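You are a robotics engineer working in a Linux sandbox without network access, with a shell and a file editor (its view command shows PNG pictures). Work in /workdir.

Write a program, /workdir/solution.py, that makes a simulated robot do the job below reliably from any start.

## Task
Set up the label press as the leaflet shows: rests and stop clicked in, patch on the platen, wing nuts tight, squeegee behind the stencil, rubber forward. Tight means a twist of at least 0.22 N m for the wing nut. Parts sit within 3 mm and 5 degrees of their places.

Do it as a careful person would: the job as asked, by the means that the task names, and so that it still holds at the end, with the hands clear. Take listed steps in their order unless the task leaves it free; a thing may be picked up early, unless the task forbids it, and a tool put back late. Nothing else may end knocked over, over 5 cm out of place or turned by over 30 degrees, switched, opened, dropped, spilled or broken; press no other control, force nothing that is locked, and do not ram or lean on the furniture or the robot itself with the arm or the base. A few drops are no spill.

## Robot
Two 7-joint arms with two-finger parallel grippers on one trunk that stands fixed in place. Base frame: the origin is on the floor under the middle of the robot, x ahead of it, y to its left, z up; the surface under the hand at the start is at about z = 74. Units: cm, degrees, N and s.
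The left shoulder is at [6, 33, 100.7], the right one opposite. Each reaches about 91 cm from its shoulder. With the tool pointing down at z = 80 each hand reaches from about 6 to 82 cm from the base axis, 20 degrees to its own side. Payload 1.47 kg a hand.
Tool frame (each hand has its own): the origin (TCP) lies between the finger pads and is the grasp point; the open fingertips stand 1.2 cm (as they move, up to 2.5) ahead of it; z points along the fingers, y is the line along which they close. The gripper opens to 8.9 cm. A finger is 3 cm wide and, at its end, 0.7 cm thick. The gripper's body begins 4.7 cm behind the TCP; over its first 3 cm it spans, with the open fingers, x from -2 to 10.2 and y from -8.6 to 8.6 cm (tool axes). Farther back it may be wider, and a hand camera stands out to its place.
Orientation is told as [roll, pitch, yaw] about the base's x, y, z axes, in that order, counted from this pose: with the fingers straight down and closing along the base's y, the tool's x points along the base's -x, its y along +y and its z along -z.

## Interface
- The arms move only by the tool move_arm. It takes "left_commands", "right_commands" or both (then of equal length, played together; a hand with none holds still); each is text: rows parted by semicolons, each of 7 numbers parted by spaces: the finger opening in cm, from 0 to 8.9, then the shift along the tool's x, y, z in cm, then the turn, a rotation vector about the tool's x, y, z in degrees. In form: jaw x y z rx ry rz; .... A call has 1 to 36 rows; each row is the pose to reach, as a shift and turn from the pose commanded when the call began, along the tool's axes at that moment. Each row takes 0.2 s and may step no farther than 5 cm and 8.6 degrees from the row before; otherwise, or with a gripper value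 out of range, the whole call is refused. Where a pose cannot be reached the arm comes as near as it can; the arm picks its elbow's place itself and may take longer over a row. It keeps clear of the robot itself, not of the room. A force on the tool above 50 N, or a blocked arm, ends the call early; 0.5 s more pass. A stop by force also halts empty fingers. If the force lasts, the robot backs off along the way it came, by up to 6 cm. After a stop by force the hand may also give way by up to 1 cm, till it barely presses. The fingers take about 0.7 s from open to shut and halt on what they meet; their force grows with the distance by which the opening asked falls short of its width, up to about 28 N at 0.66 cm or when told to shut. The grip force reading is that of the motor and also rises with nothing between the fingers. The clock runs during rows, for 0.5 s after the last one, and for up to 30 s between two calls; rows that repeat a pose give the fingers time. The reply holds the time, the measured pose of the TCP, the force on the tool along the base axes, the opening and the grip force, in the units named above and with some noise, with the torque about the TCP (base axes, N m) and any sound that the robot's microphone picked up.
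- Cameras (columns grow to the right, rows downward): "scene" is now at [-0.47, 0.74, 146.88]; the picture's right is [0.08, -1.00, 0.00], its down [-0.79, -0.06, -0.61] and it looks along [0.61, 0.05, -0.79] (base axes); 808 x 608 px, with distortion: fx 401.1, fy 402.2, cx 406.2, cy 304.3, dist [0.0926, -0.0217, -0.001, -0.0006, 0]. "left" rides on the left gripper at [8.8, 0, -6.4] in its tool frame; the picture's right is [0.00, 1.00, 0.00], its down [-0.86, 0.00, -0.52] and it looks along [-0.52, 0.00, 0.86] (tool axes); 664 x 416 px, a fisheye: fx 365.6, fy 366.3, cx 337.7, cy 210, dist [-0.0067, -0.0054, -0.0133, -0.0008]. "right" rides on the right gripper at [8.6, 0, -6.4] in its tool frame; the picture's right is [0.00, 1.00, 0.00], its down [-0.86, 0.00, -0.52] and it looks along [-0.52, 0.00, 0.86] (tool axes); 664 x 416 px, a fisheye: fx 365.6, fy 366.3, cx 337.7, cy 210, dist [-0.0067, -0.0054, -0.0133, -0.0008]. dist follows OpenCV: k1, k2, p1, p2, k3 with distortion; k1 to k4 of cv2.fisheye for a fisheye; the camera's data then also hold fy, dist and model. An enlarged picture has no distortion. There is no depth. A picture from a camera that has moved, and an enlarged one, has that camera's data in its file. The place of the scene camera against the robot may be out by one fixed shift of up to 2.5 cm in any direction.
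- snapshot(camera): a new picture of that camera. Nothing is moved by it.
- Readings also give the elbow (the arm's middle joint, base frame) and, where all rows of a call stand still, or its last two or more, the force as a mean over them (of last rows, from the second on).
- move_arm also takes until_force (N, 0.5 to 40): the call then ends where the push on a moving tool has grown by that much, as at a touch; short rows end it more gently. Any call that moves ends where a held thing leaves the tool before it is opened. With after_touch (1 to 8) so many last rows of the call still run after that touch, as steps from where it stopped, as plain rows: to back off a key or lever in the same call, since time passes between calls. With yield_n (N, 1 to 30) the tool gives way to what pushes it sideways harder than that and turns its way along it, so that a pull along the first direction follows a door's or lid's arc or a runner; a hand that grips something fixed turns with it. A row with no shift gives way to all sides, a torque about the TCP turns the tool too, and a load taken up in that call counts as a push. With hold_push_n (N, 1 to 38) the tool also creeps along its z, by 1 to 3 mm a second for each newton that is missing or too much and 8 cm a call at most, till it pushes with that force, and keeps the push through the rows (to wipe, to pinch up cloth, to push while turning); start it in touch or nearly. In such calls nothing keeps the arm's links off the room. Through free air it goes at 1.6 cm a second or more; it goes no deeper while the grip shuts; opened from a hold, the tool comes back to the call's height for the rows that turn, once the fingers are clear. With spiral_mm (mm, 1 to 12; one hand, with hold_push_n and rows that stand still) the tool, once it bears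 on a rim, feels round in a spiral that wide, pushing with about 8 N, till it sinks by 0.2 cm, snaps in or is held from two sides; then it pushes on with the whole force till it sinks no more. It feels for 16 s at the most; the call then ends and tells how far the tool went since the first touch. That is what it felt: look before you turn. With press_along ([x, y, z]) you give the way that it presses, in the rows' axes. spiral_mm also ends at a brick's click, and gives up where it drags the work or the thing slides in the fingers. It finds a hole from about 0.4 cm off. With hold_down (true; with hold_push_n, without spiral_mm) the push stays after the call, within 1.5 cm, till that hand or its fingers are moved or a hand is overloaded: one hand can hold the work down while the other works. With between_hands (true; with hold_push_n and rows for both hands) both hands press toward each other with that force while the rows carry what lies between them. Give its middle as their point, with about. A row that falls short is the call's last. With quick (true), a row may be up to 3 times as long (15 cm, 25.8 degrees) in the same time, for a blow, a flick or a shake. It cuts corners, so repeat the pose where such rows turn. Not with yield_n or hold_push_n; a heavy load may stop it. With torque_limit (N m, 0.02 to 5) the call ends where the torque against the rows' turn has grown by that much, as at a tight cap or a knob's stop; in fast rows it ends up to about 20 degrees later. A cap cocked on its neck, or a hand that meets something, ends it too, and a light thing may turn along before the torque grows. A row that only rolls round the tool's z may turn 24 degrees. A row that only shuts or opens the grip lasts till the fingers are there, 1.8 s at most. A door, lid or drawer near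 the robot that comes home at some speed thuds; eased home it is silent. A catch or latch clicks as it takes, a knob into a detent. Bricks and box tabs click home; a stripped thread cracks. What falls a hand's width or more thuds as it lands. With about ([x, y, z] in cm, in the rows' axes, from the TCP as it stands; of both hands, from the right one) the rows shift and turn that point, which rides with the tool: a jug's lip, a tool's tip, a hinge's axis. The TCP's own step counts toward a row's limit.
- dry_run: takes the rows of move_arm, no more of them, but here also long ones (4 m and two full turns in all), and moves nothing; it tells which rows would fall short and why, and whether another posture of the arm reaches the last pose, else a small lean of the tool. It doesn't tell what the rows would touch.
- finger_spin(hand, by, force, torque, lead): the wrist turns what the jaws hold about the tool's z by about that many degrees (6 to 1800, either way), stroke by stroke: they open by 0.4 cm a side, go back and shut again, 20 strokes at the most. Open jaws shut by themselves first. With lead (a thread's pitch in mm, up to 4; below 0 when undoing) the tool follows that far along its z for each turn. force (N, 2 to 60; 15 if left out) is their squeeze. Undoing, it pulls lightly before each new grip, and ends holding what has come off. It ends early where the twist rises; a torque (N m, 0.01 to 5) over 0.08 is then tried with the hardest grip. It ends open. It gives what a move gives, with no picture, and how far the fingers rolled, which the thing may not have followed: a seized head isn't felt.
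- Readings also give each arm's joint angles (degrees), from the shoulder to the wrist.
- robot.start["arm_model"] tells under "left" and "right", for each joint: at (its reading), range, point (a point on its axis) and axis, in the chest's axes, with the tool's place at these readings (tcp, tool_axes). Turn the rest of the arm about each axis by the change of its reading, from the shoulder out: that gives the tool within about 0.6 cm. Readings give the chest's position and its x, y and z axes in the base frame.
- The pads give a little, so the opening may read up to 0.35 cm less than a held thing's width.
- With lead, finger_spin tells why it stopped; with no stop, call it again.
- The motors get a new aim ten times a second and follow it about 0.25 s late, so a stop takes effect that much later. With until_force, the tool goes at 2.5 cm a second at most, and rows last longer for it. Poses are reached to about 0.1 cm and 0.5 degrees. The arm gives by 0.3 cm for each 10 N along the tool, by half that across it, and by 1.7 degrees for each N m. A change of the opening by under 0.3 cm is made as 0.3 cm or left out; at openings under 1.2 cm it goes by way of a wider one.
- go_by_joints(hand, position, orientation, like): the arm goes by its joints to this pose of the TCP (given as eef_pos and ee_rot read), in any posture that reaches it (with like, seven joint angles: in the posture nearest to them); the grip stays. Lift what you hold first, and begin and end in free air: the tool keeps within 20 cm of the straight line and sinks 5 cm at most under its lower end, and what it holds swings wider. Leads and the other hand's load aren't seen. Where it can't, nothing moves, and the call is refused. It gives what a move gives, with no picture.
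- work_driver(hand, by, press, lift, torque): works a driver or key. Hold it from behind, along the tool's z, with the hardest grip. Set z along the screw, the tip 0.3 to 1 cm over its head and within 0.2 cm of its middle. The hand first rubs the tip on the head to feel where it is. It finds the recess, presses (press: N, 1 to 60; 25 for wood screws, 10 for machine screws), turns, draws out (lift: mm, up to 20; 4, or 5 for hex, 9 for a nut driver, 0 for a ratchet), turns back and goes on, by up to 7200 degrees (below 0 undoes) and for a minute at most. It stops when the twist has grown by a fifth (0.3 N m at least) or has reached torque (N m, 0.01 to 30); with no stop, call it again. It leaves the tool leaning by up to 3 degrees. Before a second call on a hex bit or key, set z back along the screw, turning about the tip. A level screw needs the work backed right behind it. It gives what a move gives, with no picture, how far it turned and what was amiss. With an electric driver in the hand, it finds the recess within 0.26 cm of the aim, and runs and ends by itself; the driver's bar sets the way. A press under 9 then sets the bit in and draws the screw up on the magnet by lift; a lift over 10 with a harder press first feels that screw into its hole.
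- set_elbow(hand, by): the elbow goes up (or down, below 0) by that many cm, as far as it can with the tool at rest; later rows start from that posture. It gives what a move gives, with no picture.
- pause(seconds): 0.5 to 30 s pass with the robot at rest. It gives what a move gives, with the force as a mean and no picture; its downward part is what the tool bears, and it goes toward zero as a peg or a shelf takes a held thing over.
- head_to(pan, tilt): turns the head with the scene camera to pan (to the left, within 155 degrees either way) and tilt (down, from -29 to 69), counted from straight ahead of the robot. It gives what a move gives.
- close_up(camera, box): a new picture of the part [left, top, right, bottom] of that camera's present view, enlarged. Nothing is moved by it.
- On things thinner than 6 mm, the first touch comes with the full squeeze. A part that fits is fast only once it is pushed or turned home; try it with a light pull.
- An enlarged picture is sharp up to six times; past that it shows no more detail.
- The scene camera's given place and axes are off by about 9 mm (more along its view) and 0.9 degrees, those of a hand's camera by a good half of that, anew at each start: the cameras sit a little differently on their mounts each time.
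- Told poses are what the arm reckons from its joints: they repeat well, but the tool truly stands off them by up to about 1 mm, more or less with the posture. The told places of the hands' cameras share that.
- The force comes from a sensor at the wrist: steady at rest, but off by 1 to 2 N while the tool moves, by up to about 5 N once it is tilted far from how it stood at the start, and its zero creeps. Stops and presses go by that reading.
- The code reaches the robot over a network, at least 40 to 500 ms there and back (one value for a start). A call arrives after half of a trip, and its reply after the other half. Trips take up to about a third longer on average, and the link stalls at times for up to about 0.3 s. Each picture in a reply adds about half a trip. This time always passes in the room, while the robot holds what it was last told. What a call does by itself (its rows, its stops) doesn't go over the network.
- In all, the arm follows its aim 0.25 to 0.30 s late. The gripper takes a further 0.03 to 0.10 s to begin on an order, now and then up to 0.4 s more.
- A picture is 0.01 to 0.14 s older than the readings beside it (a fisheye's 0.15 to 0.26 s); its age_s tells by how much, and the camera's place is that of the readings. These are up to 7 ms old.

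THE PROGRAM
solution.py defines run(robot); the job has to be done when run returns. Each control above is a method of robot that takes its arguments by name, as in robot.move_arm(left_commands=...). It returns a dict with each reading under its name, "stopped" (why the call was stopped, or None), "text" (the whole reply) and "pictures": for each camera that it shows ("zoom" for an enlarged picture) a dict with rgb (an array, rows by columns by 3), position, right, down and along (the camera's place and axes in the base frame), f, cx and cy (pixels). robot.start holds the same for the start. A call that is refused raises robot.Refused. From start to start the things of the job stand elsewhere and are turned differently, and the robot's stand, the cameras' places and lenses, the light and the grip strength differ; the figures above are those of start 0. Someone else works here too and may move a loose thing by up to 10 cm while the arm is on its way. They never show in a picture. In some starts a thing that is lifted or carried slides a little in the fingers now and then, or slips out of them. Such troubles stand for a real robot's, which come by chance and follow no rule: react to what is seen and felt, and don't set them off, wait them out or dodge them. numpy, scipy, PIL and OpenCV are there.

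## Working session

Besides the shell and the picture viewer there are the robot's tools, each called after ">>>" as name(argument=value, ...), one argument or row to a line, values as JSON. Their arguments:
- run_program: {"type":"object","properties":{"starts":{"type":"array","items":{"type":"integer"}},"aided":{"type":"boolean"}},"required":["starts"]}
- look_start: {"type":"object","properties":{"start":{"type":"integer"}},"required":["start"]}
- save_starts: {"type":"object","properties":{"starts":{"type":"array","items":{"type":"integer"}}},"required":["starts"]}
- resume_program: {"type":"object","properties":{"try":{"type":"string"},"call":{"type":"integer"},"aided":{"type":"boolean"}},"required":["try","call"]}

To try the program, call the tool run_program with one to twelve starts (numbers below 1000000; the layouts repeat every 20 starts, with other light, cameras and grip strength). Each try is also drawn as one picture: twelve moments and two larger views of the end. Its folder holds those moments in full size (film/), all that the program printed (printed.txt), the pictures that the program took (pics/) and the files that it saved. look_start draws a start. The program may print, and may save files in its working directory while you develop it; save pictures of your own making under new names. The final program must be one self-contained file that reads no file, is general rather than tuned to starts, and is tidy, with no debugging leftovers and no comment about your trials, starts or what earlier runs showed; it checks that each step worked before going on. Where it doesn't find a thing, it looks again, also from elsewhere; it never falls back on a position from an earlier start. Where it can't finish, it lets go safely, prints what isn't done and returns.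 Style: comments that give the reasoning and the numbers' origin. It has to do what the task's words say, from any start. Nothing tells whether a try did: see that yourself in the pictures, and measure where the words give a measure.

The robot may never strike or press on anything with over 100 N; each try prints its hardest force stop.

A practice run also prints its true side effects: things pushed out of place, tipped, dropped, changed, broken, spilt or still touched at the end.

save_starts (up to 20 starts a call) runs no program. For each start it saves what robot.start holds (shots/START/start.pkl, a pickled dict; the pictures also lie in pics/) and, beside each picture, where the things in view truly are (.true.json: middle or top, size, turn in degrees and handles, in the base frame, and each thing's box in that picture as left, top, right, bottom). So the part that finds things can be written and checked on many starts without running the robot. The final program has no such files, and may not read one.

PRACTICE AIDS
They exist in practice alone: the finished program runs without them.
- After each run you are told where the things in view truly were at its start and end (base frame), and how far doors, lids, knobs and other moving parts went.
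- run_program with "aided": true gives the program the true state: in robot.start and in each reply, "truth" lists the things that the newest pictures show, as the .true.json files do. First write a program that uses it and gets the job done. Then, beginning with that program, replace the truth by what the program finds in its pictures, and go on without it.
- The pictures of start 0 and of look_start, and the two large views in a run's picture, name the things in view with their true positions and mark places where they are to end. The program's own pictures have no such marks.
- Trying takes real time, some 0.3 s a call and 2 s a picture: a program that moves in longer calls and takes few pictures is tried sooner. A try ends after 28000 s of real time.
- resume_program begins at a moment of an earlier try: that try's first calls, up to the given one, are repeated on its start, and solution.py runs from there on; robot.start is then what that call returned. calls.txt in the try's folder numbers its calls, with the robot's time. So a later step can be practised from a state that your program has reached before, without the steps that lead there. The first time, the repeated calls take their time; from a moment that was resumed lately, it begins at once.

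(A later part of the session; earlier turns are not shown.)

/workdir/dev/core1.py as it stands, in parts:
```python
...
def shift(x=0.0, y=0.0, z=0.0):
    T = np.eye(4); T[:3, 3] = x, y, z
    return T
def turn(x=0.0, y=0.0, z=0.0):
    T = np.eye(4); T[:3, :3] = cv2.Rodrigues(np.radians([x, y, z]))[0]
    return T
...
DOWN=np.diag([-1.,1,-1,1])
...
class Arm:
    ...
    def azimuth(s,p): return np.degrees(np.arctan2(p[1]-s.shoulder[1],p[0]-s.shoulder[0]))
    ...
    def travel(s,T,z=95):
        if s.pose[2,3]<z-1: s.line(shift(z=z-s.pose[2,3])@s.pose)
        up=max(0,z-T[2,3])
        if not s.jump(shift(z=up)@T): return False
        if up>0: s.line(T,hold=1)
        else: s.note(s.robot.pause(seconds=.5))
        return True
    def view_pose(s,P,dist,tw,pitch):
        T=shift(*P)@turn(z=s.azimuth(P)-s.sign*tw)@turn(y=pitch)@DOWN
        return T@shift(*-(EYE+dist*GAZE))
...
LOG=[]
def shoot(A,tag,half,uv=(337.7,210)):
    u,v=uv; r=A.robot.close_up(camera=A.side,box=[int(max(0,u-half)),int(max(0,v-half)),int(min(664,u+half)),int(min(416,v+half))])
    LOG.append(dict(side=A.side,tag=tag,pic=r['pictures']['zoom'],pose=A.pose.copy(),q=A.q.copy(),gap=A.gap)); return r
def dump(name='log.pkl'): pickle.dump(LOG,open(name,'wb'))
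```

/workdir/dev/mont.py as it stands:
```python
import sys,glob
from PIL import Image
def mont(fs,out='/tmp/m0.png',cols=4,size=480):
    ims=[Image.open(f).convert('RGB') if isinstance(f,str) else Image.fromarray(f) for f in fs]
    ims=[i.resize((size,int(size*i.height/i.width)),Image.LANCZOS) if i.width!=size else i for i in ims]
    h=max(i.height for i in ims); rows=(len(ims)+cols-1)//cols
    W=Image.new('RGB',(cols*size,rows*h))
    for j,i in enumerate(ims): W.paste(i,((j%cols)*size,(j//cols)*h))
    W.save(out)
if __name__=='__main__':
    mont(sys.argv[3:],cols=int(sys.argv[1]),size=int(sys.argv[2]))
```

View /tmp/m0.png

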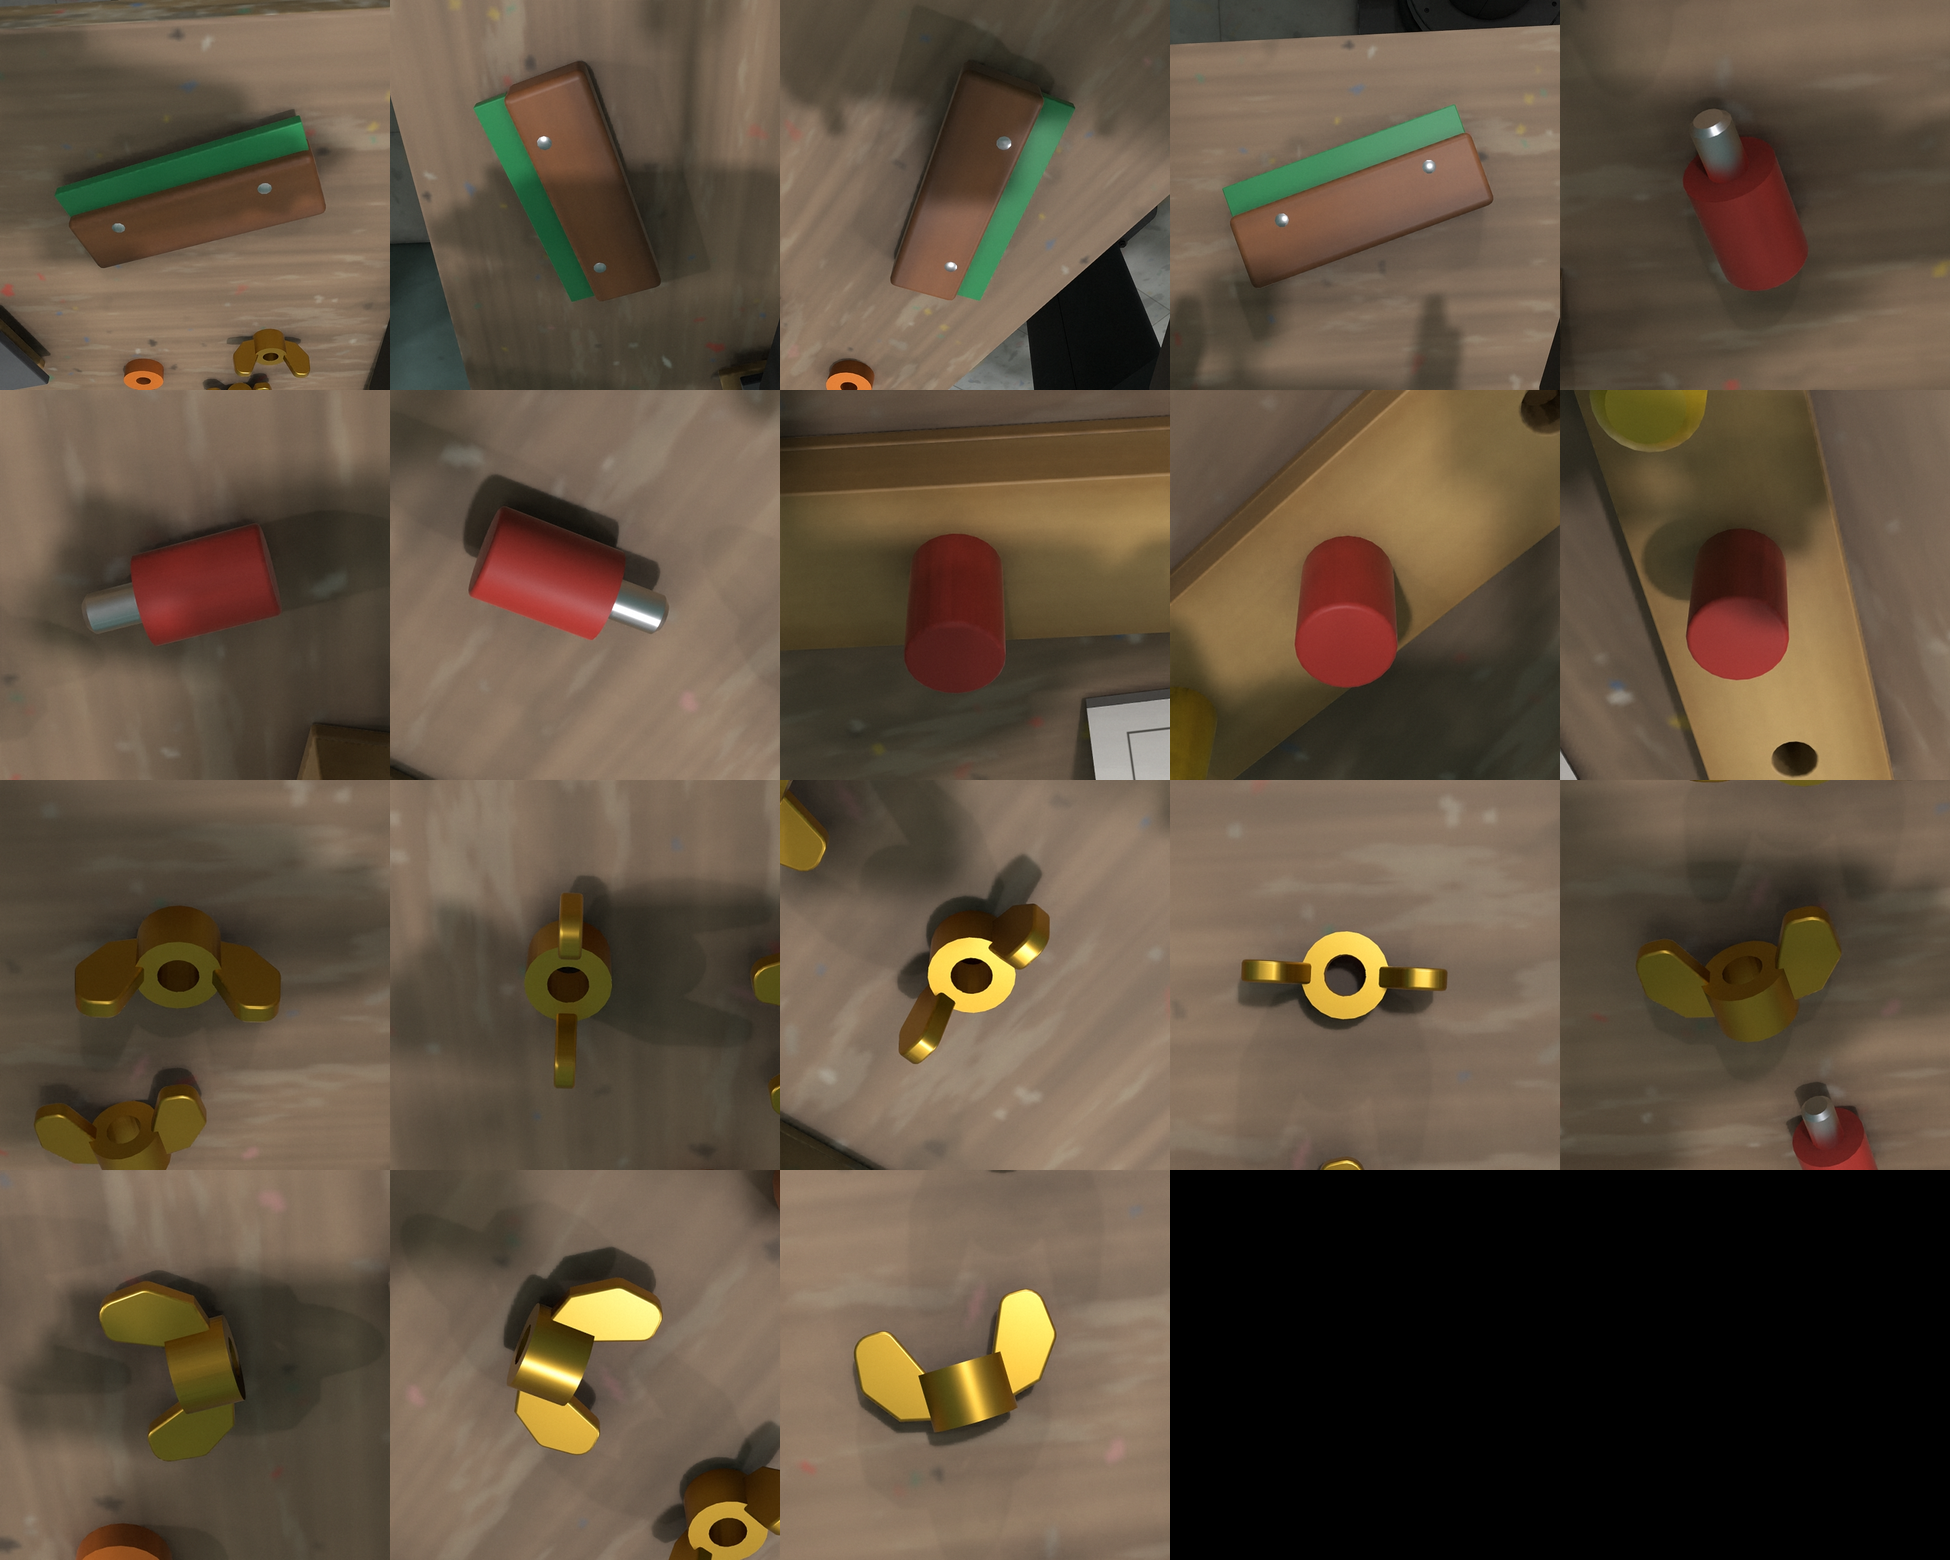

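```bash
cd /workdir/dev; python3 - <<'E'
import pickle,numpy as np
from mont import mont
L=pickle.load(open('../runs/009_start17/log.pkl','rb'))[:-1]
mont([L[i]['pic']['rgb'] for i in (0,1,2,3,4,5,6,7,8,9,11,12)],cols=4,size=480)
E
```

```text
(no output)
```

View /tmp/m0.png

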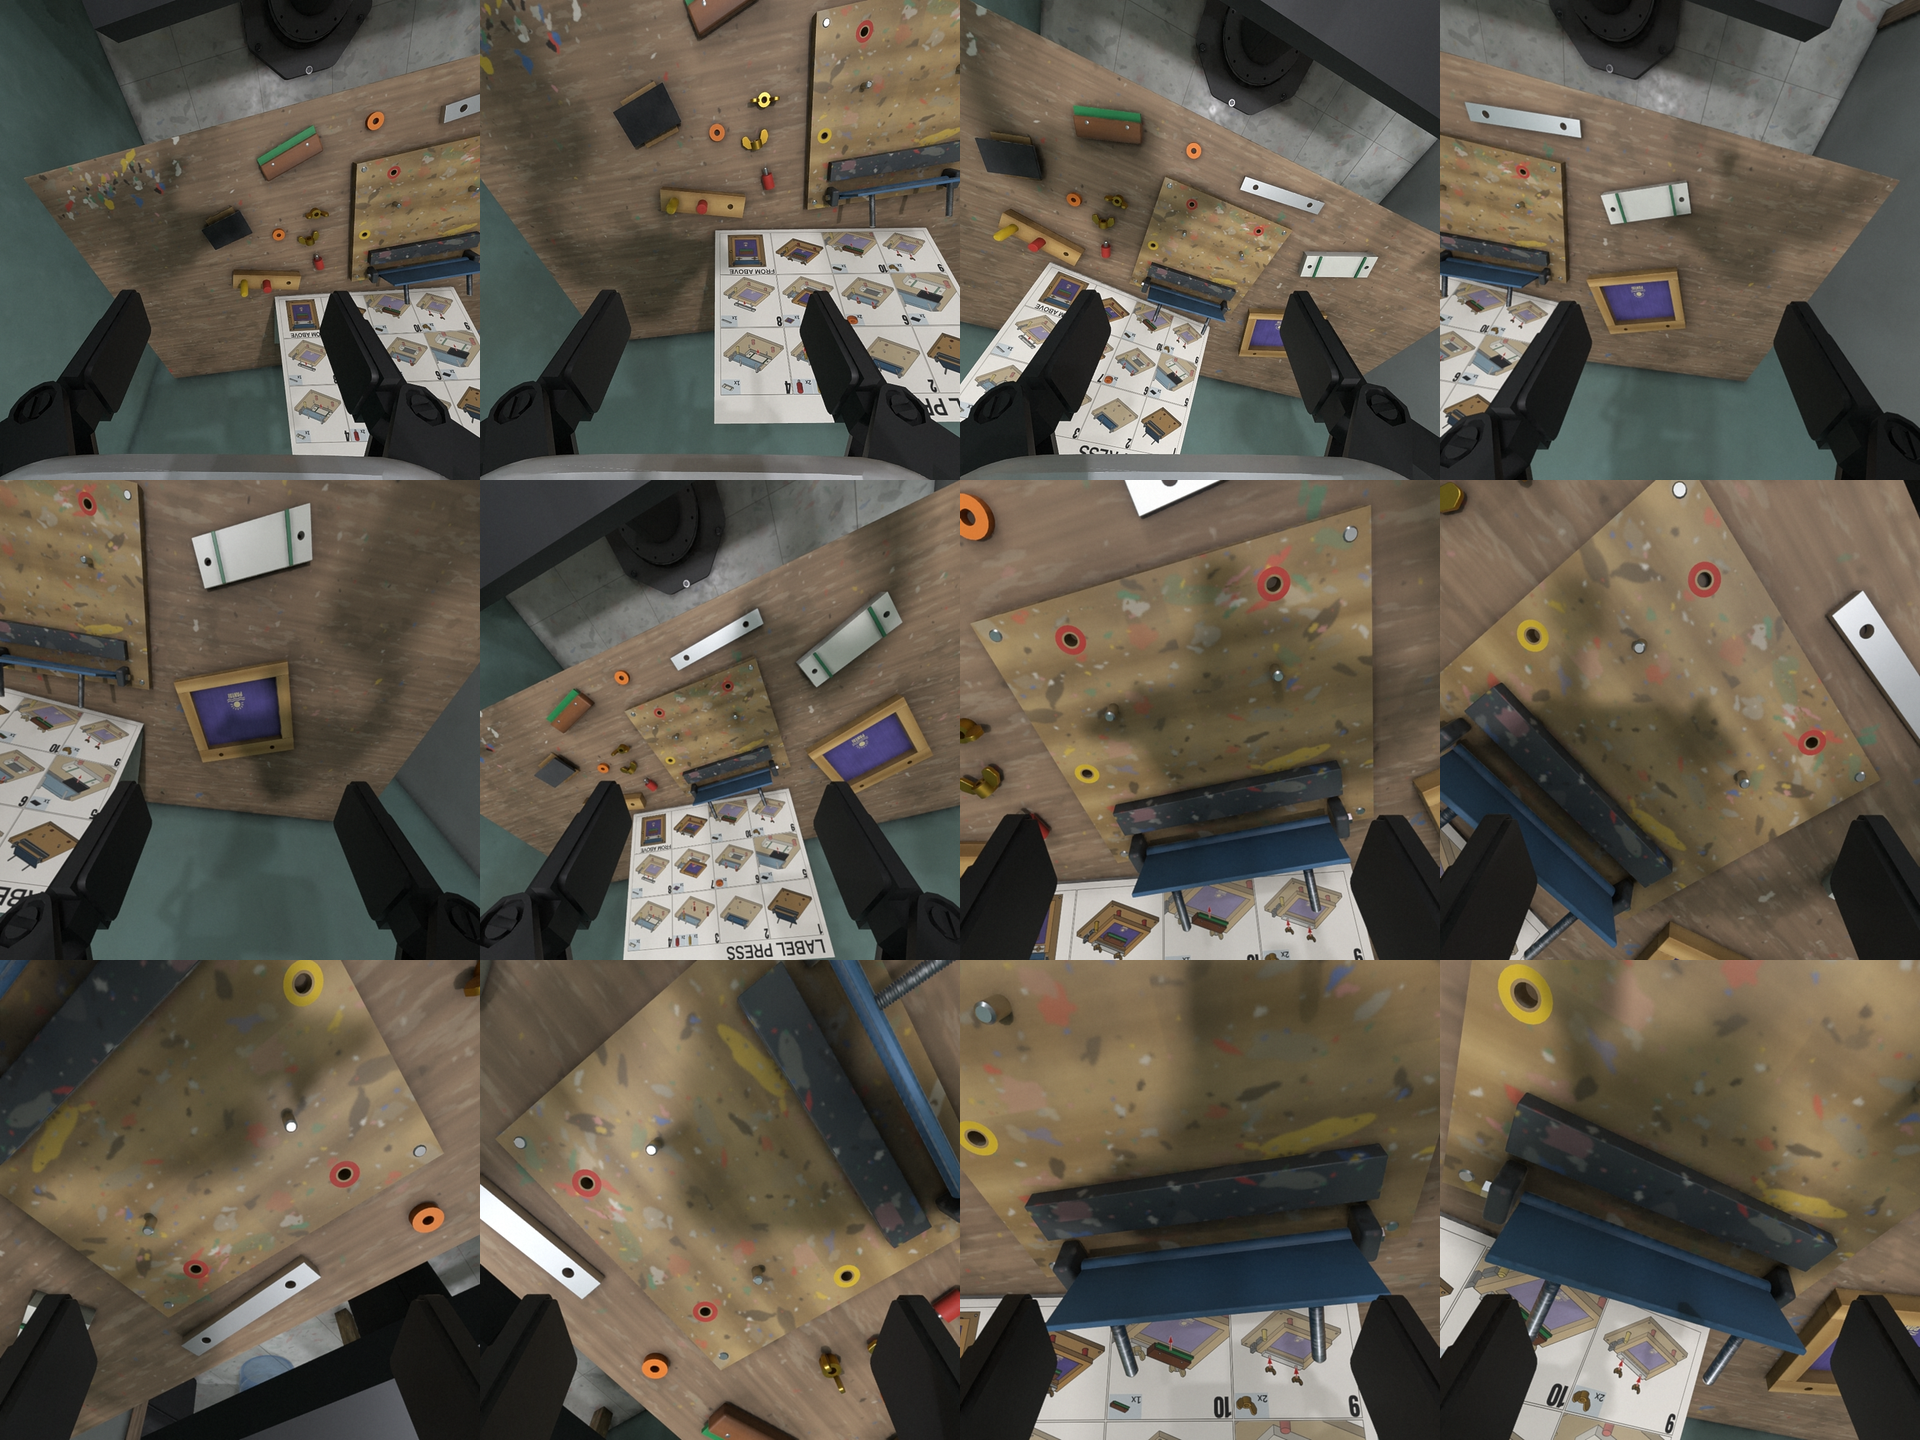

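```bash
cd /workdir/dev; cat > e4.py <<'E'
def run(robot):
    sys.stdout=open('log.txt','w')
    L=Arm(robot,'left'); R=Arm(robot,'right'); TR={}
    def snap(A,tag,half):
        r=shoot(A,tag,half)
        for e in r.get('truth',[]): TR[(e['name'],round(e['centre'][0]),round(e['centre'][1]))]=e
    def park(A): A.travel(shift(28,-42*A.sign,100)@turn(z=-45*A.sign)@DOWN)
    for A,B in((R,L),(L,R)):
        park(B)
        for x,y,tw in ((40,6,50),(40,32,15),(58,28,15)):
            A.travel(shift(x,-y*A.sign,106)@turn(z=A.azimuth((x,-y*A.sign))-A.sign*tw)@DOWN); snap(A,'survey',272)
        piv=[e for e in TR.values() if 'pivot' in e][0]['pivot']
        for tw,pitch,dist,dx in ((20,0,28,-13),(110,10,26,-14),(200,0,26,-17),(290,10,26,-14)):
            if A.travel(A.view_pose((piv[0]+dx,piv[1],76),dist,tw,pitch),z=90): snap(A,'press',220)
        for e in list(TR.values()):
            c=e['centre']
            if 'size' not in e or 'leaf' in e['name'] or 'patch rest' in e['name'] or 'holder' in e['name'] or (c[1]>piv[1])!=(A is L): continue
            s=max(e['size']); dist=max(20,1.25*s)
            if np.random.rand()<.4: continue
            if A.travel(A.view_pose(c,dist,np.random.uniform(10,80),0),z=90): snap(A,e['name'],200)
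    LOG.append(TR); dump()
E
cat core1.py e4.py > ../solution.py
```

```text
(no output)
```

>>> run_program(
  starts=[100,101,102,103,104,106,109,110,112,113,114,116],
  aided=true,
)

```text
start 100: the program ran to its end; ended at 108 s after 76 calls; force stops 0; side effects: none; picture: runs/010_start100/film.png
truly, at the start (base frame, cm): white platen middle [53.9, 43.0, 75.1], turned -72.0 degrees; black patch middle [52.9, -27.0, 75.8], turned -96.0 degrees; orange spacer middle [56.9, -35.4, 74.4], turned -55.0 degrees; orange spacer middle [61.9, -26.4, 74.4], turned 126.0 degrees; violet label screen middle [74.9, 44.9, 74.9], turned 59.0 degrees; clamp bar middle [43.1, 30.1, 74.5], turned 66.0 degrees; label squeegee middle [43.2, -19.9, 74.8], turned 70.0 degrees; red screen rest middle [71.1, -16.7, 76.6], turned -107.0 degrees; red screen rest middle [69.6, -21.5, 76.6], turned -107.0 degrees; yellow side stop middle [68.2, -26.3, 77.4], turned -107.0 degrees; wing nut middle [58.5, -8.3, 75.1], turned -117.0 degrees; wing nut middle [52.3, -9.1, 75.1], turned -124.0 degrees; patch rest middle [52.9, -27.0, 74.8], turned -96.0 degrees; blue hinge plate middle [69.1, 10.0, 79.3], turned to 70.0 degrees (shut 0.0, open 70.0); stop holder middle [69.6, -21.5, 75.0], turned -107.0 degrees
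truly, at the end (base frame, cm): white platen middle [53.9, 43.0, 75.1], turned -72.0 degrees; black patch middle [52.9, -27.0, 75.8], turned -96.0 degrees; orange spacer middle [56.9, -35.4, 74.4], turned -55.0 degrees; orange spacer middle [61.9, -26.4, 74.4], turned 126.0 degrees; violet label screen middle [74.9, 44.9, 74.9], turned 59.0 degrees; clamp bar middle [43.1, 30.1, 74.5], turned 66.0 degrees; label squeegee middle [43.2, -19.9, 74.8], turned 70.0 degrees; red screen rest middle [71.1, -16.7, 76.6], turned -107.0 degrees; red screen rest middle [69.6, -21.5, 76.6], turned -107.0 degrees; yellow side stop middle [68.2, -26.3, 77.4], turned -107.0 degrees; wing nut middle [58.5, -8.3, 75.1], turned -117.0 degrees; wing nut middle [52.3, -9.1, 75.1], turned -124.0 degrees; blue hinge plate middle [69.1, 10.0, 79.3], turned to 70.0 degrees (shut 0.0, open 70.0); patch rest middle [52.9, -27.0, 74.8], turned -96.0 degrees
truly, parts that move: blue hinge plate turns from 0 (shut) to 70 (open) degrees: 70 at the start, 70 to 70 on the way, 70 at the end

start 101: the program ran to its end; ended at 108 s after 77 calls; force stops 0; side effects: none; picture: runs/010_start101/film.png
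truly, at the start (base frame, cm): white platen middle [41.5, 46.8, 75.1], turned -92.0 degrees; black patch middle [49.7, -26.3, 75.8], turned -99.0 degrees; orange spacer middle [37.5, -0.5, 74.4], turned 72.0 degrees; orange spacer middle [37.1, 5.8, 74.4], turned -52.0 degrees; violet label screen middle [64.8, 45.2, 74.9], turned 86.0 degrees; clamp bar middle [34.9, 22.8, 74.5], turned 104.0 degrees; label squeegee middle [45.9, -7.6, 74.8], turned 60.0 degrees; red screen rest middle [62.9, -8.1, 76.6], turned -94.0 degrees; red screen rest middle [62.5, -13.1, 76.6], turned -94.0 degrees; yellow side stop middle [62.2, -18.1, 77.4], turned -94.0 degrees; wing nut middle [55.9, -6.9, 74.9], turned 178.0 degrees; wing nut middle [51.7, -17.5, 75.1], turned -91.0 degrees; patch rest middle [49.7, -26.3, 74.8], turned -99.0 degrees; stop holder middle [62.5, -13.1, 75.0], turned -94.0 degrees; blue hinge plate middle [64.1, 15.0, 79.3], turned to 70.0 degrees (shut 0.0, open 70.0)
truly, at the end (base frame, cm): white platen middle [41.5, 46.8, 75.1], turned -92.0 degrees; black patch middle [49.7, -26.3, 75.8], turned -99.0 degrees; orange spacer middle [37.5, -0.5, 74.4], turned 72.0 degrees; orange spacer middle [37.1, 5.8, 74.4], turned -52.0 degrees; violet label screen middle [64.8, 45.2, 74.9], turned 86.0 degrees; clamp bar middle [34.9, 22.8, 74.5], turned 104.0 degrees; label squeegee middle [45.9, -7.6, 74.8], turned 60.0 degrees; red screen rest middle [62.9, -8.1, 76.6], turned -94.0 degrees; red screen rest middle [62.5, -13.1, 76.6], turned -94.0 degrees; yellow side stop middle [62.2, -18.1, 77.4], turned -94.0 degrees; wing nut middle [55.9, -6.9, 74.9], turned 178.0 degrees; wing nut middle [51.7, -17.5, 75.1], turned -91.0 degrees; patch rest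 middle [49.7, -26.3, 74.8], turned -99.0 degrees; blue hinge plate middle [64.1, 15.0, 79.3], turned to 70.0 degrees (shut 0.0, open 70.0)
truly, parts that move: blue hinge plate turns from 0 (shut) to 70 (open) degrees: 70 at the start, 70 to 70 on the way, 70 at the end

start 102: the program ran to its end; ended at 96 s after 80 calls; force stops 0; side effects: none; picture: runs/010_start102/film.png
truly, at the start (base frame, cm): white platen middle [32.8, 36.1, 75.1], turned -97.0 degrees; black patch middle [47.2, -31.2, 75.8], turned -69.0 degrees; orange spacer middle [25.3, 20.9, 74.4], turned -82.0 degrees; orange spacer middle [28.6, -22.2, 74.4], turned 22.0 degrees; violet label screen middle [49.9, 42.0, 74.9], turned 177.0 degrees; clamp bar middle [23.7, 46.4, 74.5], turned -92.0 degrees; label squeegee middle [33.2, -11.3, 74.8], turned -81.0 degrees; red screen rest middle [60.2, -9.8, 76.6], turned -97.0 degrees; red screen rest middle [59.6, -14.8, 76.6], turned -97.0 degrees; yellow side stop middle [59.0, -19.8, 77.4], turned -97.0 degrees; wing nut middle [45.3, -7.3, 75.1], turned -90.0 degrees; wing nut middle [51.0, -10.3, 74.9], turned -49.0 degrees; blue hinge plate middle [54.1, 10.0, 79.3], turned to 70.0 degrees (shut 0.0, open 70.0); patch rest middle [47.2, -31.2, 74.8], turned -69.0 degrees; stop holder middle [59.6, -14.8, 75.0], turned -97.0 degrees; press leaflet middle [76.3, 16.7, 87.3], turned -87.0 degrees
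truly, at the end (base frame, cm): white platen middle [32.8, 36.1, 75.1], turned -97.0 degrees; black patch middle [47.2, -31.2, 75.8], turned -69.0 degrees; orange spacer middle [25.3, 20.9, 74.4], turned -82.0 degrees; orange spacer middle [28.6, -22.2, 74.4], turned 22.0 degrees; violet label screen middle [49.9, 42.0, 74.9], turned 177.0 degrees; clamp bar middle [23.7, 46.4, 74.5], turned -92.0 degrees; label squeegee middle [33.2, -11.3, 74.8], turned -81.0 degrees; red screen rest middle [60.2, -9.8, 76.6], turned -97.0 degrees; red screen rest middle [59.6, -14.8, 76.6], turned -97.0 degrees; yellow side stop middle [59.0, -19.8, 77.4], turned -97.0 degrees; wing nut middle [45.3, -7.3, 75.1], turned -90.0 degrees; wing nut middle [51.0, -10.3, 74.9], turned -49.0 degrees; patch rest middle [47.2, -31.2, 74.8], turned -69.0 degrees
truly, parts that move: blue hinge plate turns from 0 (shut) to 70 (open) degrees: 70 at the start, 70 to 70 on the way, 70 at the end

start 103: the program ran to its end; ended at 74 s after 57 calls; force stops 0; side effects: none; picture: runs/010_start103/film.png
truly, at the start (base frame, cm): white platen middle [42.1, 33.9, 75.1], turned -97.0 degrees; black patch middle [40.6, -35.2, 75.8], turned -80.0 degrees; orange spacer middle [68.2, -7.4, 74.4], turned -88.0 degrees; orange spacer middle [30.9, -7.5, 74.4], turned 157.0 degrees; violet label screen middle [59.4, 41.0, 74.9], turned 4.0 degrees; clamp bar middle [33.1, 33.1, 74.5], turned 75.0 degrees; label squeegee middle [35.2, -22.7, 74.8], turned -119.0 degrees; red screen rest middle [55.0, -15.9, 76.6], turned -57.0 degrees; red screen rest middle [57.7, -20.1, 76.6], turned -57.0 degrees; yellow side stop middle [60.5, -24.3, 77.4], turned -57.0 degrees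; wing nut middle [46.9, -13.4, 74.9], turned -155.0 degrees; wing nut middle [44.4, -22.3, 75.1], turned -81.0 degrees; patch rest middle [40.6, -35.2, 74.8], turned -80.0 degrees; stop holder middle [57.7, -20.1, 75.0], turned -57.0 degrees; blue hinge plate middle [59.1, 5.0, 79.3], turned to 70.0 degrees (shut 0.0, open 70.0)
truly, at the end (base frame, cm): white platen middle [42.1, 33.9, 75.1], turned -97.0 degrees; black patch middle [40.6, -35.2, 75.8], turned -80.0 degrees; orange spacer middle [68.2, -7.4, 74.4], turned -88.0 degrees; orange spacer middle [30.9, -7.5, 74.4], turned 157.0 degrees; violet label screen middle [59.4, 41.0, 74.9], turned 4.0 degrees; clamp bar middle [33.1, 33.1, 74.5], turned 75.0 degrees; label squeegee middle [35.2, -22.7, 74.8], turned -119.0 degrees; red screen rest middle [55.0, -15.9, 76.6], turned -57.0 degrees; red screen rest middle [57.7, -20.1, 76.6], turned -57.0 degrees; yellow side stop middle [60.5, -24.3, 77.4], turned -57.0 degrees; wing nut middle [46.9, -13.4, 74.9], turned -155.0 degrees; wing nut middle [44.4, -22.3, 75.1], turned -81.0 degrees; patch rest middle [40.6, -35.2, 74.8], turned -80.0 degrees; blue hinge plate middle [59.1, 5.0, 79.3], turned to 70.0 degrees (shut 0.0, open 70.0); press leaflet middle [82.2, 2.9, 87.3], turned -89.0 degrees; stop holder middle [57.7, -20.1, 75.0], turned -57.0 degrees
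truly, parts that move: blue hinge plate turns from 0 (shut) to 70 (open) degrees: 70 at the start, 70 to 70 on the way, 70 at the end

start 104: the program ran to its end; ended at 103 s after 81 calls; force stops 0; side effects: none; picture: runs/010_start104/film.png
truly, at the start (base frame, cm): white platen middle [42.0, 34.6, 75.1], turned -89.0 degrees; black patch middle [42.4, -37.8, 75.8], turned -71.0 degrees; orange spacer middle [30.6, -9.3, 74.4], turned 124.0 degrees; orange spacer middle [64.1, -5.2, 74.4], turned 4.0 degrees; violet label screen middle [57.0, 38.8, 74.9], turned 94.0 degrees; clamp bar middle [31.7, 22.0, 74.5], turned 66.0 degrees; label squeegee middle [39.6, -21.6, 74.8], turned 98.0 degrees; red screen rest middle [55.2, -27.2, 76.6], turned -91.0 degrees; red screen rest middle [55.1, -32.2, 76.6], turned -91.0 degrees; yellow side stop middle [55.0, -37.2, 77.4], turned -91.0 degrees; wing nut middle [58.5, -20.1, 75.1], turned -67.0 degrees; wing nut middle [49.6, -31.0, 75.1], turned -92.0 degrees; blue hinge plate middle [59.1, 0.0, 79.3], turned to 70.0 degrees (shut 0.0, open 70.0); stop holder middle [55.1, -32.2, 75.0], turned -91.0 degrees; patch rest middle [42.4, -37.8, 74.8], turned -71.0 degrees
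truly, at the end (base frame, cm): white platen middle [42.0, 34.6, 75.1], turned -89.0 degrees; black patch middle [42.4, -37.8, 75.8], turned -71.0 degrees; orange spacer middle [30.6, -9.3, 74.4], turned 124.0 degrees; orange spacer middle [64.1, -5.2, 74.4], turned 4.0 degrees; violet label screen middle [57.0, 38.8, 74.9], turned 94.0 degrees; clamp bar middle [31.7, 22.0, 74.5], turned 66.0 degrees; label squeegee middle [39.6, -21.6, 74.8], turned 98.0 degrees; red screen rest middle [55.2, -27.2, 76.6], turned -91.0 degrees; red screen rest middle [55.1, -32.2, 76.6], turned -91.0 degrees; yellow side stop middle [55.0, -37.2, 77.4], turned -91.0 degrees; wing nut middle [58.5, -20.1, 75.1], turned -67.0 degrees; wing nut middle [49.6, -31.0, 75.1], turned -92.0 degrees; patch rest middle [42.4, -37.8, 74.8], turned -71.0 degrees; blue hinge plate middle [59.1, 0.0, 79.3], turned to 70.0 degrees (shut 0.0, open 70.0); stop holder middle [55.1, -32.2, 75.0], turned -91.0 degrees
truly, parts that move: blue hinge plate turns from 0 (shut) to 70 (open) degrees: 70 at the start, 70 to 70 on the way, 70 at the end

start 106: the program ran to its end; ended at 105 s after 81 calls; force stops 0; side effects: none; picture: runs/010_start106/film.png
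truly, at the start (base frame, cm): white platen middle [42.6, 31.3, 75.1], turned -57.0 degrees; black patch middle [53.0, -35.6, 75.8], turned -95.0 degrees; orange spacer middle [31.0, -3.2, 74.4], turned 116.0 degrees; orange spacer middle [31.1, 4.1, 74.4], turned -39.0 degrees; violet label screen middle [65.8, 37.4, 74.9], turned -49.0 degrees; clamp bar middle [30.0, 16.4, 74.5], turned 77.0 degrees; label squeegee middle [36.6, -27.8, 74.8], turned 75.0 degrees; red screen rest middle [59.0, -13.9, 76.6], turned -86.0 degrees; red screen rest middle [59.3, -18.9, 76.6], turned -86.0 degrees; yellow side stop middle [59.7, -23.9, 77.4], turned -86.0 degrees; wing nut middle [50.2, -17.0, 75.1], turned -96.0 degrees; wing nut middle [51.4, -25.5, 74.9], turned -150.0 degrees; patch rest middle [53.0, -35.6, 74.8], turned -95.0 degrees; stop holder middle [59.3, -18.9, 75.0], turned -86.0 degrees; blue hinge plate middle [59.1, 5.0, 79.3], turned to 70.0 degrees (shut 0.0, open 70.0); press leaflet middle [73.6, -0.5, 87.3], turned -91.0 degrees
truly, at the end (base frame, cm): white platen middle [42.6, 31.3, 75.1], turned -57.0 degrees; black patch middle [53.0, -35.6, 75.8], turned -95.0 degrees; orange spacer middle [31.0, -3.2, 74.4], turned 116.0 degrees; orange spacer middle [31.1, 4.1, 74.4], turned -39.0 degrees; violet label screen middle [65.8, 37.4, 74.9], turned -49.0 degrees; clamp bar middle [30.0, 16.4, 74.5], turned 77.0 degrees; label squeegee middle [36.6, -27.8, 74.8], turned 75.0 degrees; red screen rest middle [59.0, -13.9, 76.6], turned -86.0 degrees; red screen rest middle [59.3, -18.9, 76.6], turned -86.0 degrees; yellow side stop middle [59.7, -23.9, 77.4], turned -86.0 degrees; wing nut middle [50.2, -17.0, 75.1], turned -96.0 degrees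; wing nut middle [51.4, -25.5, 74.9], turned -150.0 degrees; blue hinge plate middle [59.1, 5.0, 79.3], turned to 70.0 degrees (shut 0.0, open 70.0); patch rest middle [53.0, -35.6, 74.8], turned -95.0 degrees
truly, parts that move: blue hinge plate turns from 0 (shut) to 70 (open) degrees: 70 at the start, 70 to 70 on the way, 70 at the end

start 109: the program ran to its end; ended at 101 s after 64 calls; force stops 0; side effects: none; picture: runs/010_start109/film.png
truly, at the start (base frame, cm): white platen middle [38.9, 30.2, 75.1], turned -91.0 degrees; black patch middle [42.2, -28.1, 75.8], turned -90.0 degrees; orange spacer middle [74.6, -22.0, 74.4], turned 90.0 degrees; orange spacer middle [43.9, -42.5, 74.4], turned 74.0 degrees; violet label screen middle [57.2, 34.1, 74.9], turned 101.0 degrees; clamp bar middle [31.1, 32.1, 74.5], turned -90.0 degrees; label squeegee middle [36.2, -16.4, 74.8], turned 108.0 degrees; red screen rest middle [67.4, -8.2, 76.6], turned -124.0 degrees; red screen rest middle [64.6, -12.3, 76.6], turned -124.0 degrees; yellow side stop middle [61.8, -16.5, 77.4], turned -124.0 degrees; wing nut middle [53.5, -17.0, 74.9], turned -135.0 degrees; wing nut middle [53.4, -26.5, 75.1], turned -63.0 degrees; blue hinge plate middle [59.1, 5.0, 79.3], turned to 70.0 degrees (shut 0.0, open 70.0); patch rest middle [42.2, -28.1, 74.8], turned -90.0 degrees; stop holder middle [64.6, -12.3, 75.0], turned -124.0 degrees; press leaflet middle [82.5, 13.1, 87.3], turned -88.0 degrees
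truly, at the end (base frame, cm): white platen middle [38.9, 30.2, 75.1], turned -91.0 degrees; black patch middle [42.2, -28.1, 75.8], turned -90.0 degrees; orange spacer middle [74.6, -22.0, 74.4], turned 90.0 degrees; orange spacer middle [43.9, -42.5, 74.4], turned 74.0 degrees; violet label screen middle [57.2, 34.1, 74.9], turned 101.0 degrees; clamp bar middle [31.1, 32.1, 74.5], turned -90.0 degrees; label squeegee middle [36.2, -16.4, 74.8], turned 108.0 degrees; red screen rest middle [67.4, -8.2, 76.6], turned -124.0 degrees; red screen rest middle [64.6, -12.3, 76.6], turned -124.0 degrees; yellow side stop middle [61.8, -16.5, 77.4], turned -124.0 degrees; wing nut middle [53.5, -17.0, 74.9], turned -135.0 degrees; wing nut middle [53.4, -26.5, 75.1], turned -63.0 degrees; patch rest middle [42.2, -28.1, 74.8], turned -90.0 degrees; blue hinge plate middle [59.1, 5.0, 79.3], turned to 70.0 degrees (shut 0.0, open 70.0)
truly, parts that move: blue hinge plate turns from 0 (shut) to 70 (open) degrees: 70 at the start, 70 to 70 on the way, 70 at the end

start 110: the program ran to its end; ended at 115 s after 80 calls; force stops 0; side effects: none; picture: runs/010_start110/film.png
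truly, at the start (base frame, cm): white platen middle [35.2, 39.4, 75.1], turned -102.0 degrees; black patch middle [36.2, -25.9, 75.8], turned -88.0 degrees; orange spacer middle [24.3, 1.9, 74.4], turned 81.0 degrees; orange spacer middle [59.1, -2.7, 74.4], turned -160.0 degrees; violet label screen middle [55.3, 47.3, 74.9], turned -153.0 degrees; clamp bar middle [26.8, 31.4, 74.5], turned 89.0 degrees; label squeegee middle [29.2, -13.4, 74.8], turned 34.0 degrees; red screen rest middle [49.6, -9.2, 76.6], turned -53.0 degrees; red screen rest middle [52.6, -13.2, 76.6], turned -53.0 degrees; yellow side stop middle [55.6, -17.2, 77.4], turned -53.0 degrees; wing nut middle [40.0, -5.9, 74.9], turned -64.0 degrees; wing nut middle [49.4, -2.2, 74.9], turned 98.0 degrees; stop holder middle [52.6, -13.2, 75.0], turned -53.0 degrees; blue hinge plate middle [54.1, 15.0, 79.3], turned to 70.0 degrees (shut 0.0, open 70.0); patch rest middle [36.2, -25.9, 74.8], turned -88.0 degrees; press leaflet middle [72.8, 7.8, 87.3], turned -87.0 degrees
truly, at the end (base frame, cm): white platen middle [35.2, 39.4, 75.1], turned -102.0 degrees; black patch middle [36.2, -25.9, 75.8], turned -88.0 degrees; orange spacer middle [24.3, 1.9, 74.4], turned 81.0 degrees; orange spacer middle [59.1, -2.7, 74.4], turned -160.0 degrees; violet label screen middle [55.3, 47.3, 74.9], turned -153.0 degrees; clamp bar middle [26.8, 31.4, 74.5], turned 89.0 degrees; label squeegee middle [29.2, -13.4, 74.8], turned 34.0 degrees; red screen rest middle [49.6, -9.2, 76.6], turned -53.0 degrees; red screen rest middle [52.6, -13.2, 76.6], turned -53.0 degrees; yellow side stop middle [55.6, -17.2, 77.4], turned -53.0 degrees; wing nut middle [40.0, -5.9, 74.9], turned -64.0 degrees;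 wing nut middle [49.4, -2.2, 74.9], turned 98.0 degrees; patch rest middle [36.2, -25.9, 74.8], turned -88.0 degrees; blue hinge plate middle [54.1, 15.0, 79.3], turned to 70.0 degrees (shut 0.0, open 70.0)
truly, parts that move: blue hinge plate turns from 0 (shut) to 70 (open) degrees: 70 at the start, 70 to 70 on the way, 70 at the end

start 112: the program ran to its end; ended at 128 s after 81 calls; force stops 0; side effects: none; picture: runs/010_start112/film.png
truly, at the start (base frame, cm): white platen middle [37.6, 18.0, 75.1], turned 94.0 degrees; black patch middle [36.2, -41.6, 75.8], turned -87.0 degrees; orange spacer middle [51.8, -50.9, 74.4], turned -85.0 degrees; orange spacer middle [50.8, -22.8, 74.4], turned 179.0 degrees; violet label screen middle [55.6, 21.5, 74.9], turned -120.0 degrees; clamp bar middle [28.4, 23.9, 74.5], turned -78.0 degrees; label squeegee middle [26.5, -30.4, 74.8], turned 115.0 degrees; red screen rest middle [54.6, -30.9, 76.6], turned -111.0 degrees; red screen rest middle [52.8, -35.6, 76.6], turned -111.0 degrees; yellow side stop middle [51.0, -40.2, 77.4], turned -111.0 degrees; wing nut middle [42.1, -24.9, 74.9], turned 130.0 degrees; wing nut middle [44.4, -35.1, 75.1], turned -70.0 degrees; blue hinge plate middle [54.1, -5.0, 79.3], turned to 70.0 degrees (shut 0.0, open 70.0); patch rest middle [36.2, -41.6, 74.8], turned -87.0 degrees; stop holder middle [52.8, -35.6, 75.0], turned -111.0 degrees
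truly, at the end (base frame, cm): white platen middle [37.6, 18.0, 75.1], turned 94.0 degrees; black patch middle [36.2, -41.6, 75.8], turned -87.0 degrees; orange spacer middle [51.8, -50.9, 74.4], turned -85.0 degrees; orange spacer middle [50.8, -22.8, 74.4], turned 179.0 degrees; violet label screen middle [55.6, 21.5, 74.9], turned -120.0 degrees; clamp bar middle [28.4, 23.9, 74.5], turned -78.0 degrees; label squeegee middle [26.5, -30.4, 74.8], turned 115.0 degrees; red screen rest middle [54.6, -30.9, 76.6], turned -111.0 degrees; red screen rest middle [52.8, -35.6, 76.6], turned -111.0 degrees; yellow side stop middle [51.0, -40.2, 77.4], turned -111.0 degrees; wing nut middle [42.1, -24.9, 74.9], turned 130.0 degrees; wing nut middle [44.4, -35.1, 75.1], turned -70.0 degrees; patch rest middle [36.2, -41.6, 74.8], turned -87.0 degrees; blue hinge plate middle [54.1, -5.0, 79.3], turned to 70.0 degrees (shut 0.0, open 70.0); stop holder middle [52.8, -35.6, 75.0], turned -111.0 degrees; press leaflet middle [73.6, -15.9, 87.3], turned -82.0 degrees
truly, parts that move: blue hinge plate turns from 0 (shut) to 70 (open) degrees: 70 at the start, 70 to 70 on the way, 70 at the end

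start 113: the program ran to its end; ended at 106 s after 76 calls; force stops 0; side effects: none; picture: runs/010_start113/film.png
truly, at the start (base frame, cm): white platen middle [33.0, 37.5, 75.1], turned -87.0 degrees; black patch middle [42.8, -32.0, 75.8], turned -92.0 degrees; orange spacer middle [34.2, -29.3, 74.4], turned 10.0 degrees; orange spacer middle [57.7, -11.7, 74.4], turned -127.0 degrees; violet label screen middle [49.9, 44.3, 74.9], turned 88.0 degrees; clamp bar middle [25.9, 28.6, 74.5], turned -92.0 degrees; label squeegee middle [31.2, -15.2, 74.8], turned -176.0 degrees; red screen rest middle [55.5, -21.1, 76.6], turned -101.0 degrees; red screen rest middle [54.5, -26.0, 76.6], turned -101.0 degrees; yellow side stop middle [53.5, -30.9, 77.4], turned -101.0 degrees; wing nut middle [43.0, -15.0, 74.9], turned 35.0 degrees; wing nut middle [30.6, -23.6, 74.9], turned -128.0 degrees; blue hinge plate middle [54.1, 5.0, 79.3], turned to 70.0 degrees (shut 0.0, open 70.0); patch rest middle [42.8, -32.0, 74.8], turned -92.0 degrees; stop holder middle [54.5, -26.0, 75.0], turned -101.0 degrees; press leaflet middle [74.4, 4.0, 87.3], turned -96.0 degrees
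truly, at the end (base frame, cm): white platen middle [33.0, 37.5, 75.1], turned -87.0 degrees; black patch middle [42.8, -32.0, 75.8], turned -92.0 degrees; orange spacer middle [34.2, -29.3, 74.4], turned 10.0 degrees; orange spacer middle [57.7, -11.7, 74.4], turned -127.0 degrees; violet label screen middle [49.9, 44.3, 74.9], turned 88.0 degrees; clamp bar middle [25.9, 28.6, 74.5], turned -92.0 degrees; label squeegee middle [31.2, -15.2, 74.8], turned -176.0 degrees; red screen rest middle [55.5, -21.1, 76.6], turned -101.0 degrees; red screen rest middle [54.5, -26.0, 76.6], turned -101.0 degrees; yellow side stop middle [53.5, -30.9, 77.4], turned -101.0 degrees; wing nut middle [43.0, -15.0, 74.9], turned 35.0 degrees; wing nut middle [30.6, -23.6, 74.9], turned -128.0 degrees; patch rest middle [42.8, -32.0, 74.8], turned -92.0 degrees; blue hinge plate middle [54.1, 5.0, 79.3], turned to 70.0 degrees (shut 0.0, open 70.0); stop holder middle [54.5, -26.0, 75.0], turned -101.0 degrees
truly, parts that move: blue hinge plate turns from 0 (shut) to 70 (open) degrees: 70 at the start, 70 to 70 on the way, 70 at the end

start 114: the program ran to its end; ended at 94 s after 76 calls; force stops 0; side effects: none; picture: runs/010_start114/film.png
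truly, at the start (base frame, cm): white platen middle [34.9, 28.6, 75.1], turned -100.0 degrees; black patch middle [30.5, -37.9, 75.8], turned -89.0 degrees; orange spacer middle [41.9, -25.1, 74.4], turned -109.0 degrees; orange spacer middle [56.4, -39.0, 74.4], turned -49.0 degrees; violet label screen middle [65.8, 36.5, 74.9], turned 151.0 degrees; clamp bar middle [27.2, 21.5, 74.5], turned -88.0 degrees; label squeegee middle [25.0, -22.2, 74.8], turned 82.0 degrees; red screen rest middle [51.6, -20.1, 76.6], turned -81.0 degrees; red screen rest middle [52.4, -25.0, 76.6], turned -81.0 degrees; yellow side stop middle [53.2, -29.9, 77.4], turned -81.0 degrees; wing nut middle [39.1, -17.9, 75.1], turned -90.0 degrees; wing nut middle [44.4, -19.0, 75.1], turned -80.0 degrees; stop holder middle [52.4, -25.0, 75.0], turned -81.0 degrees; blue hinge plate middle [54.1, 0.0, 79.3], turned to 70.0 degrees (shut 0.0, open 70.0); patch rest middle [30.5, -37.9, 74.8], turned -89.0 degrees; press leaflet middle [72.9, -4.3, 87.3], turned -106.0 degrees
truly, at the end (base frame, cm): white platen middle [34.9, 28.6, 75.1], turned -100.0 degrees; black patch middle [30.5, -37.9, 75.8], turned -89.0 degrees; orange spacer middle [41.9, -25.1, 74.4], turned -109.0 degrees; orange spacer middle [56.4, -39.0, 74.4], turned -49.0 degrees; violet label screen middle [65.8, 36.5, 74.9], turned 151.0 degrees; clamp bar middle [27.2, 21.5, 74.5], turned -88.0 degrees; label squeegee middle [25.0, -22.2, 74.8], turned 82.0 degrees; red screen rest middle [51.6, -20.1, 76.6], turned -81.0 degrees; red screen rest middle [52.4, -25.0, 76.6], turned -81.0 degrees; yellow side stop middle [53.2, -29.9, 77.4], turned -81.0 degrees; wing nut middle [39.1, -17.9, 75.1], turned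 -90.0 degrees; wing nut middle [44.4, -19.0, 75.1], turned -80.0 degrees; patch rest middle [30.5, -37.9, 74.8], turned -89.0 degrees; blue hinge plate middle [54.1, 0.0, 79.3], turned to 70.0 degrees (shut 0.0, open 70.0); stop holder middle [52.4, -25.0, 75.0], turned -81.0 degrees
truly, parts that move: blue hinge plate turns from 0 (shut) to 70 (open) degrees: 70 at the start, 70 to 70 on the way, 70 at the end

start 116: the program ran to its end; ended at 112 s after 76 calls; force stops 0; side effects: none; picture: runs/010_start116/film.png
truly, at the start (base frame, cm): white platen middle [35.4, 37.9, 75.1], turned -93.0 degrees; black patch middle [44.1, -29.7, 75.8], turned -116.0 degrees; orange spacer middle [30.1, -29.9, 74.4], turned -174.0 degrees; orange spacer middle [66.3, -16.6, 74.4], turned -94.0 degrees; violet label screen middle [57.3, 50.0, 74.9], turned -16.0 degrees; clamp bar middle [37.0, 26.7, 74.5], turned -6.0 degrees; label squeegee middle [31.1, -9.0, 74.8], turned 85.0 degrees; red screen rest middle [56.7, -10.1, 76.6], turned -89.0 degrees; red screen rest middle [56.8, -15.1, 76.6], turned -89.0 degrees; yellow side stop middle [57.0, -20.1, 77.4], turned -89.0 degrees; wing nut middle [45.0, -10.1, 75.1], turned -66.0 degrees; wing nut middle [47.7, -18.6, 74.9], turned -160.0 degrees; patch rest middle [44.1, -29.7, 74.8], turned -116.0 degrees; blue hinge plate middle [59.1, 10.0, 79.3], turned to 70.0 degrees (shut 0.0, open 70.0); stop holder middle [56.8, -15.1, 75.0], turned -89.0 degrees; press leaflet middle [74.0, 8.4, 87.3], turned -87.0 degrees
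truly, at the end (base frame, cm): white platen middle [35.4, 37.9, 75.1], turned -93.0 degrees; black patch middle [44.1, -29.7, 75.8], turned -116.0 degrees; orange spacer middle [30.1, -29.9, 74.4], turned -174.0 degrees; orange spacer middle [66.3, -16.6, 74.4], turned -94.0 degrees; violet label screen middle [57.3, 50.0, 74.9], turned -16.0 degrees; clamp bar middle [37.0, 26.7, 74.5], turned -6.0 degrees; label squeegee middle [31.1, -9.0, 74.8], turned 85.0 degrees; red screen rest middle [56.7, -10.1, 76.6], turned -89.0 degrees; red screen rest middle [56.8, -15.1, 76.6], turned -89.0 degrees; yellow side stop middle [57.0, -20.1, 77.4], turned -89.0 degrees; wing nut middle [45.0, -10.1, 75.1], turned -66.0 degrees; wing nut middle [47.7, -18.6, 74.9], turned -160.0 degrees; blue hinge plate middle [59.1, 10.0, 79.3], turned to 70.0 degrees (shut 0.0, open 70.0); patch rest middle [44.1, -29.7, 74.8], turned -116.0 degrees; press leaflet middle [74.0, 8.4, 87.3], turned -87.0 degrees
truly, parts that move: blue hinge plate turns from 0 (shut) to 70 (open) degrees: 70 at the start, 70 to 70 on the way, 70 at the end
```

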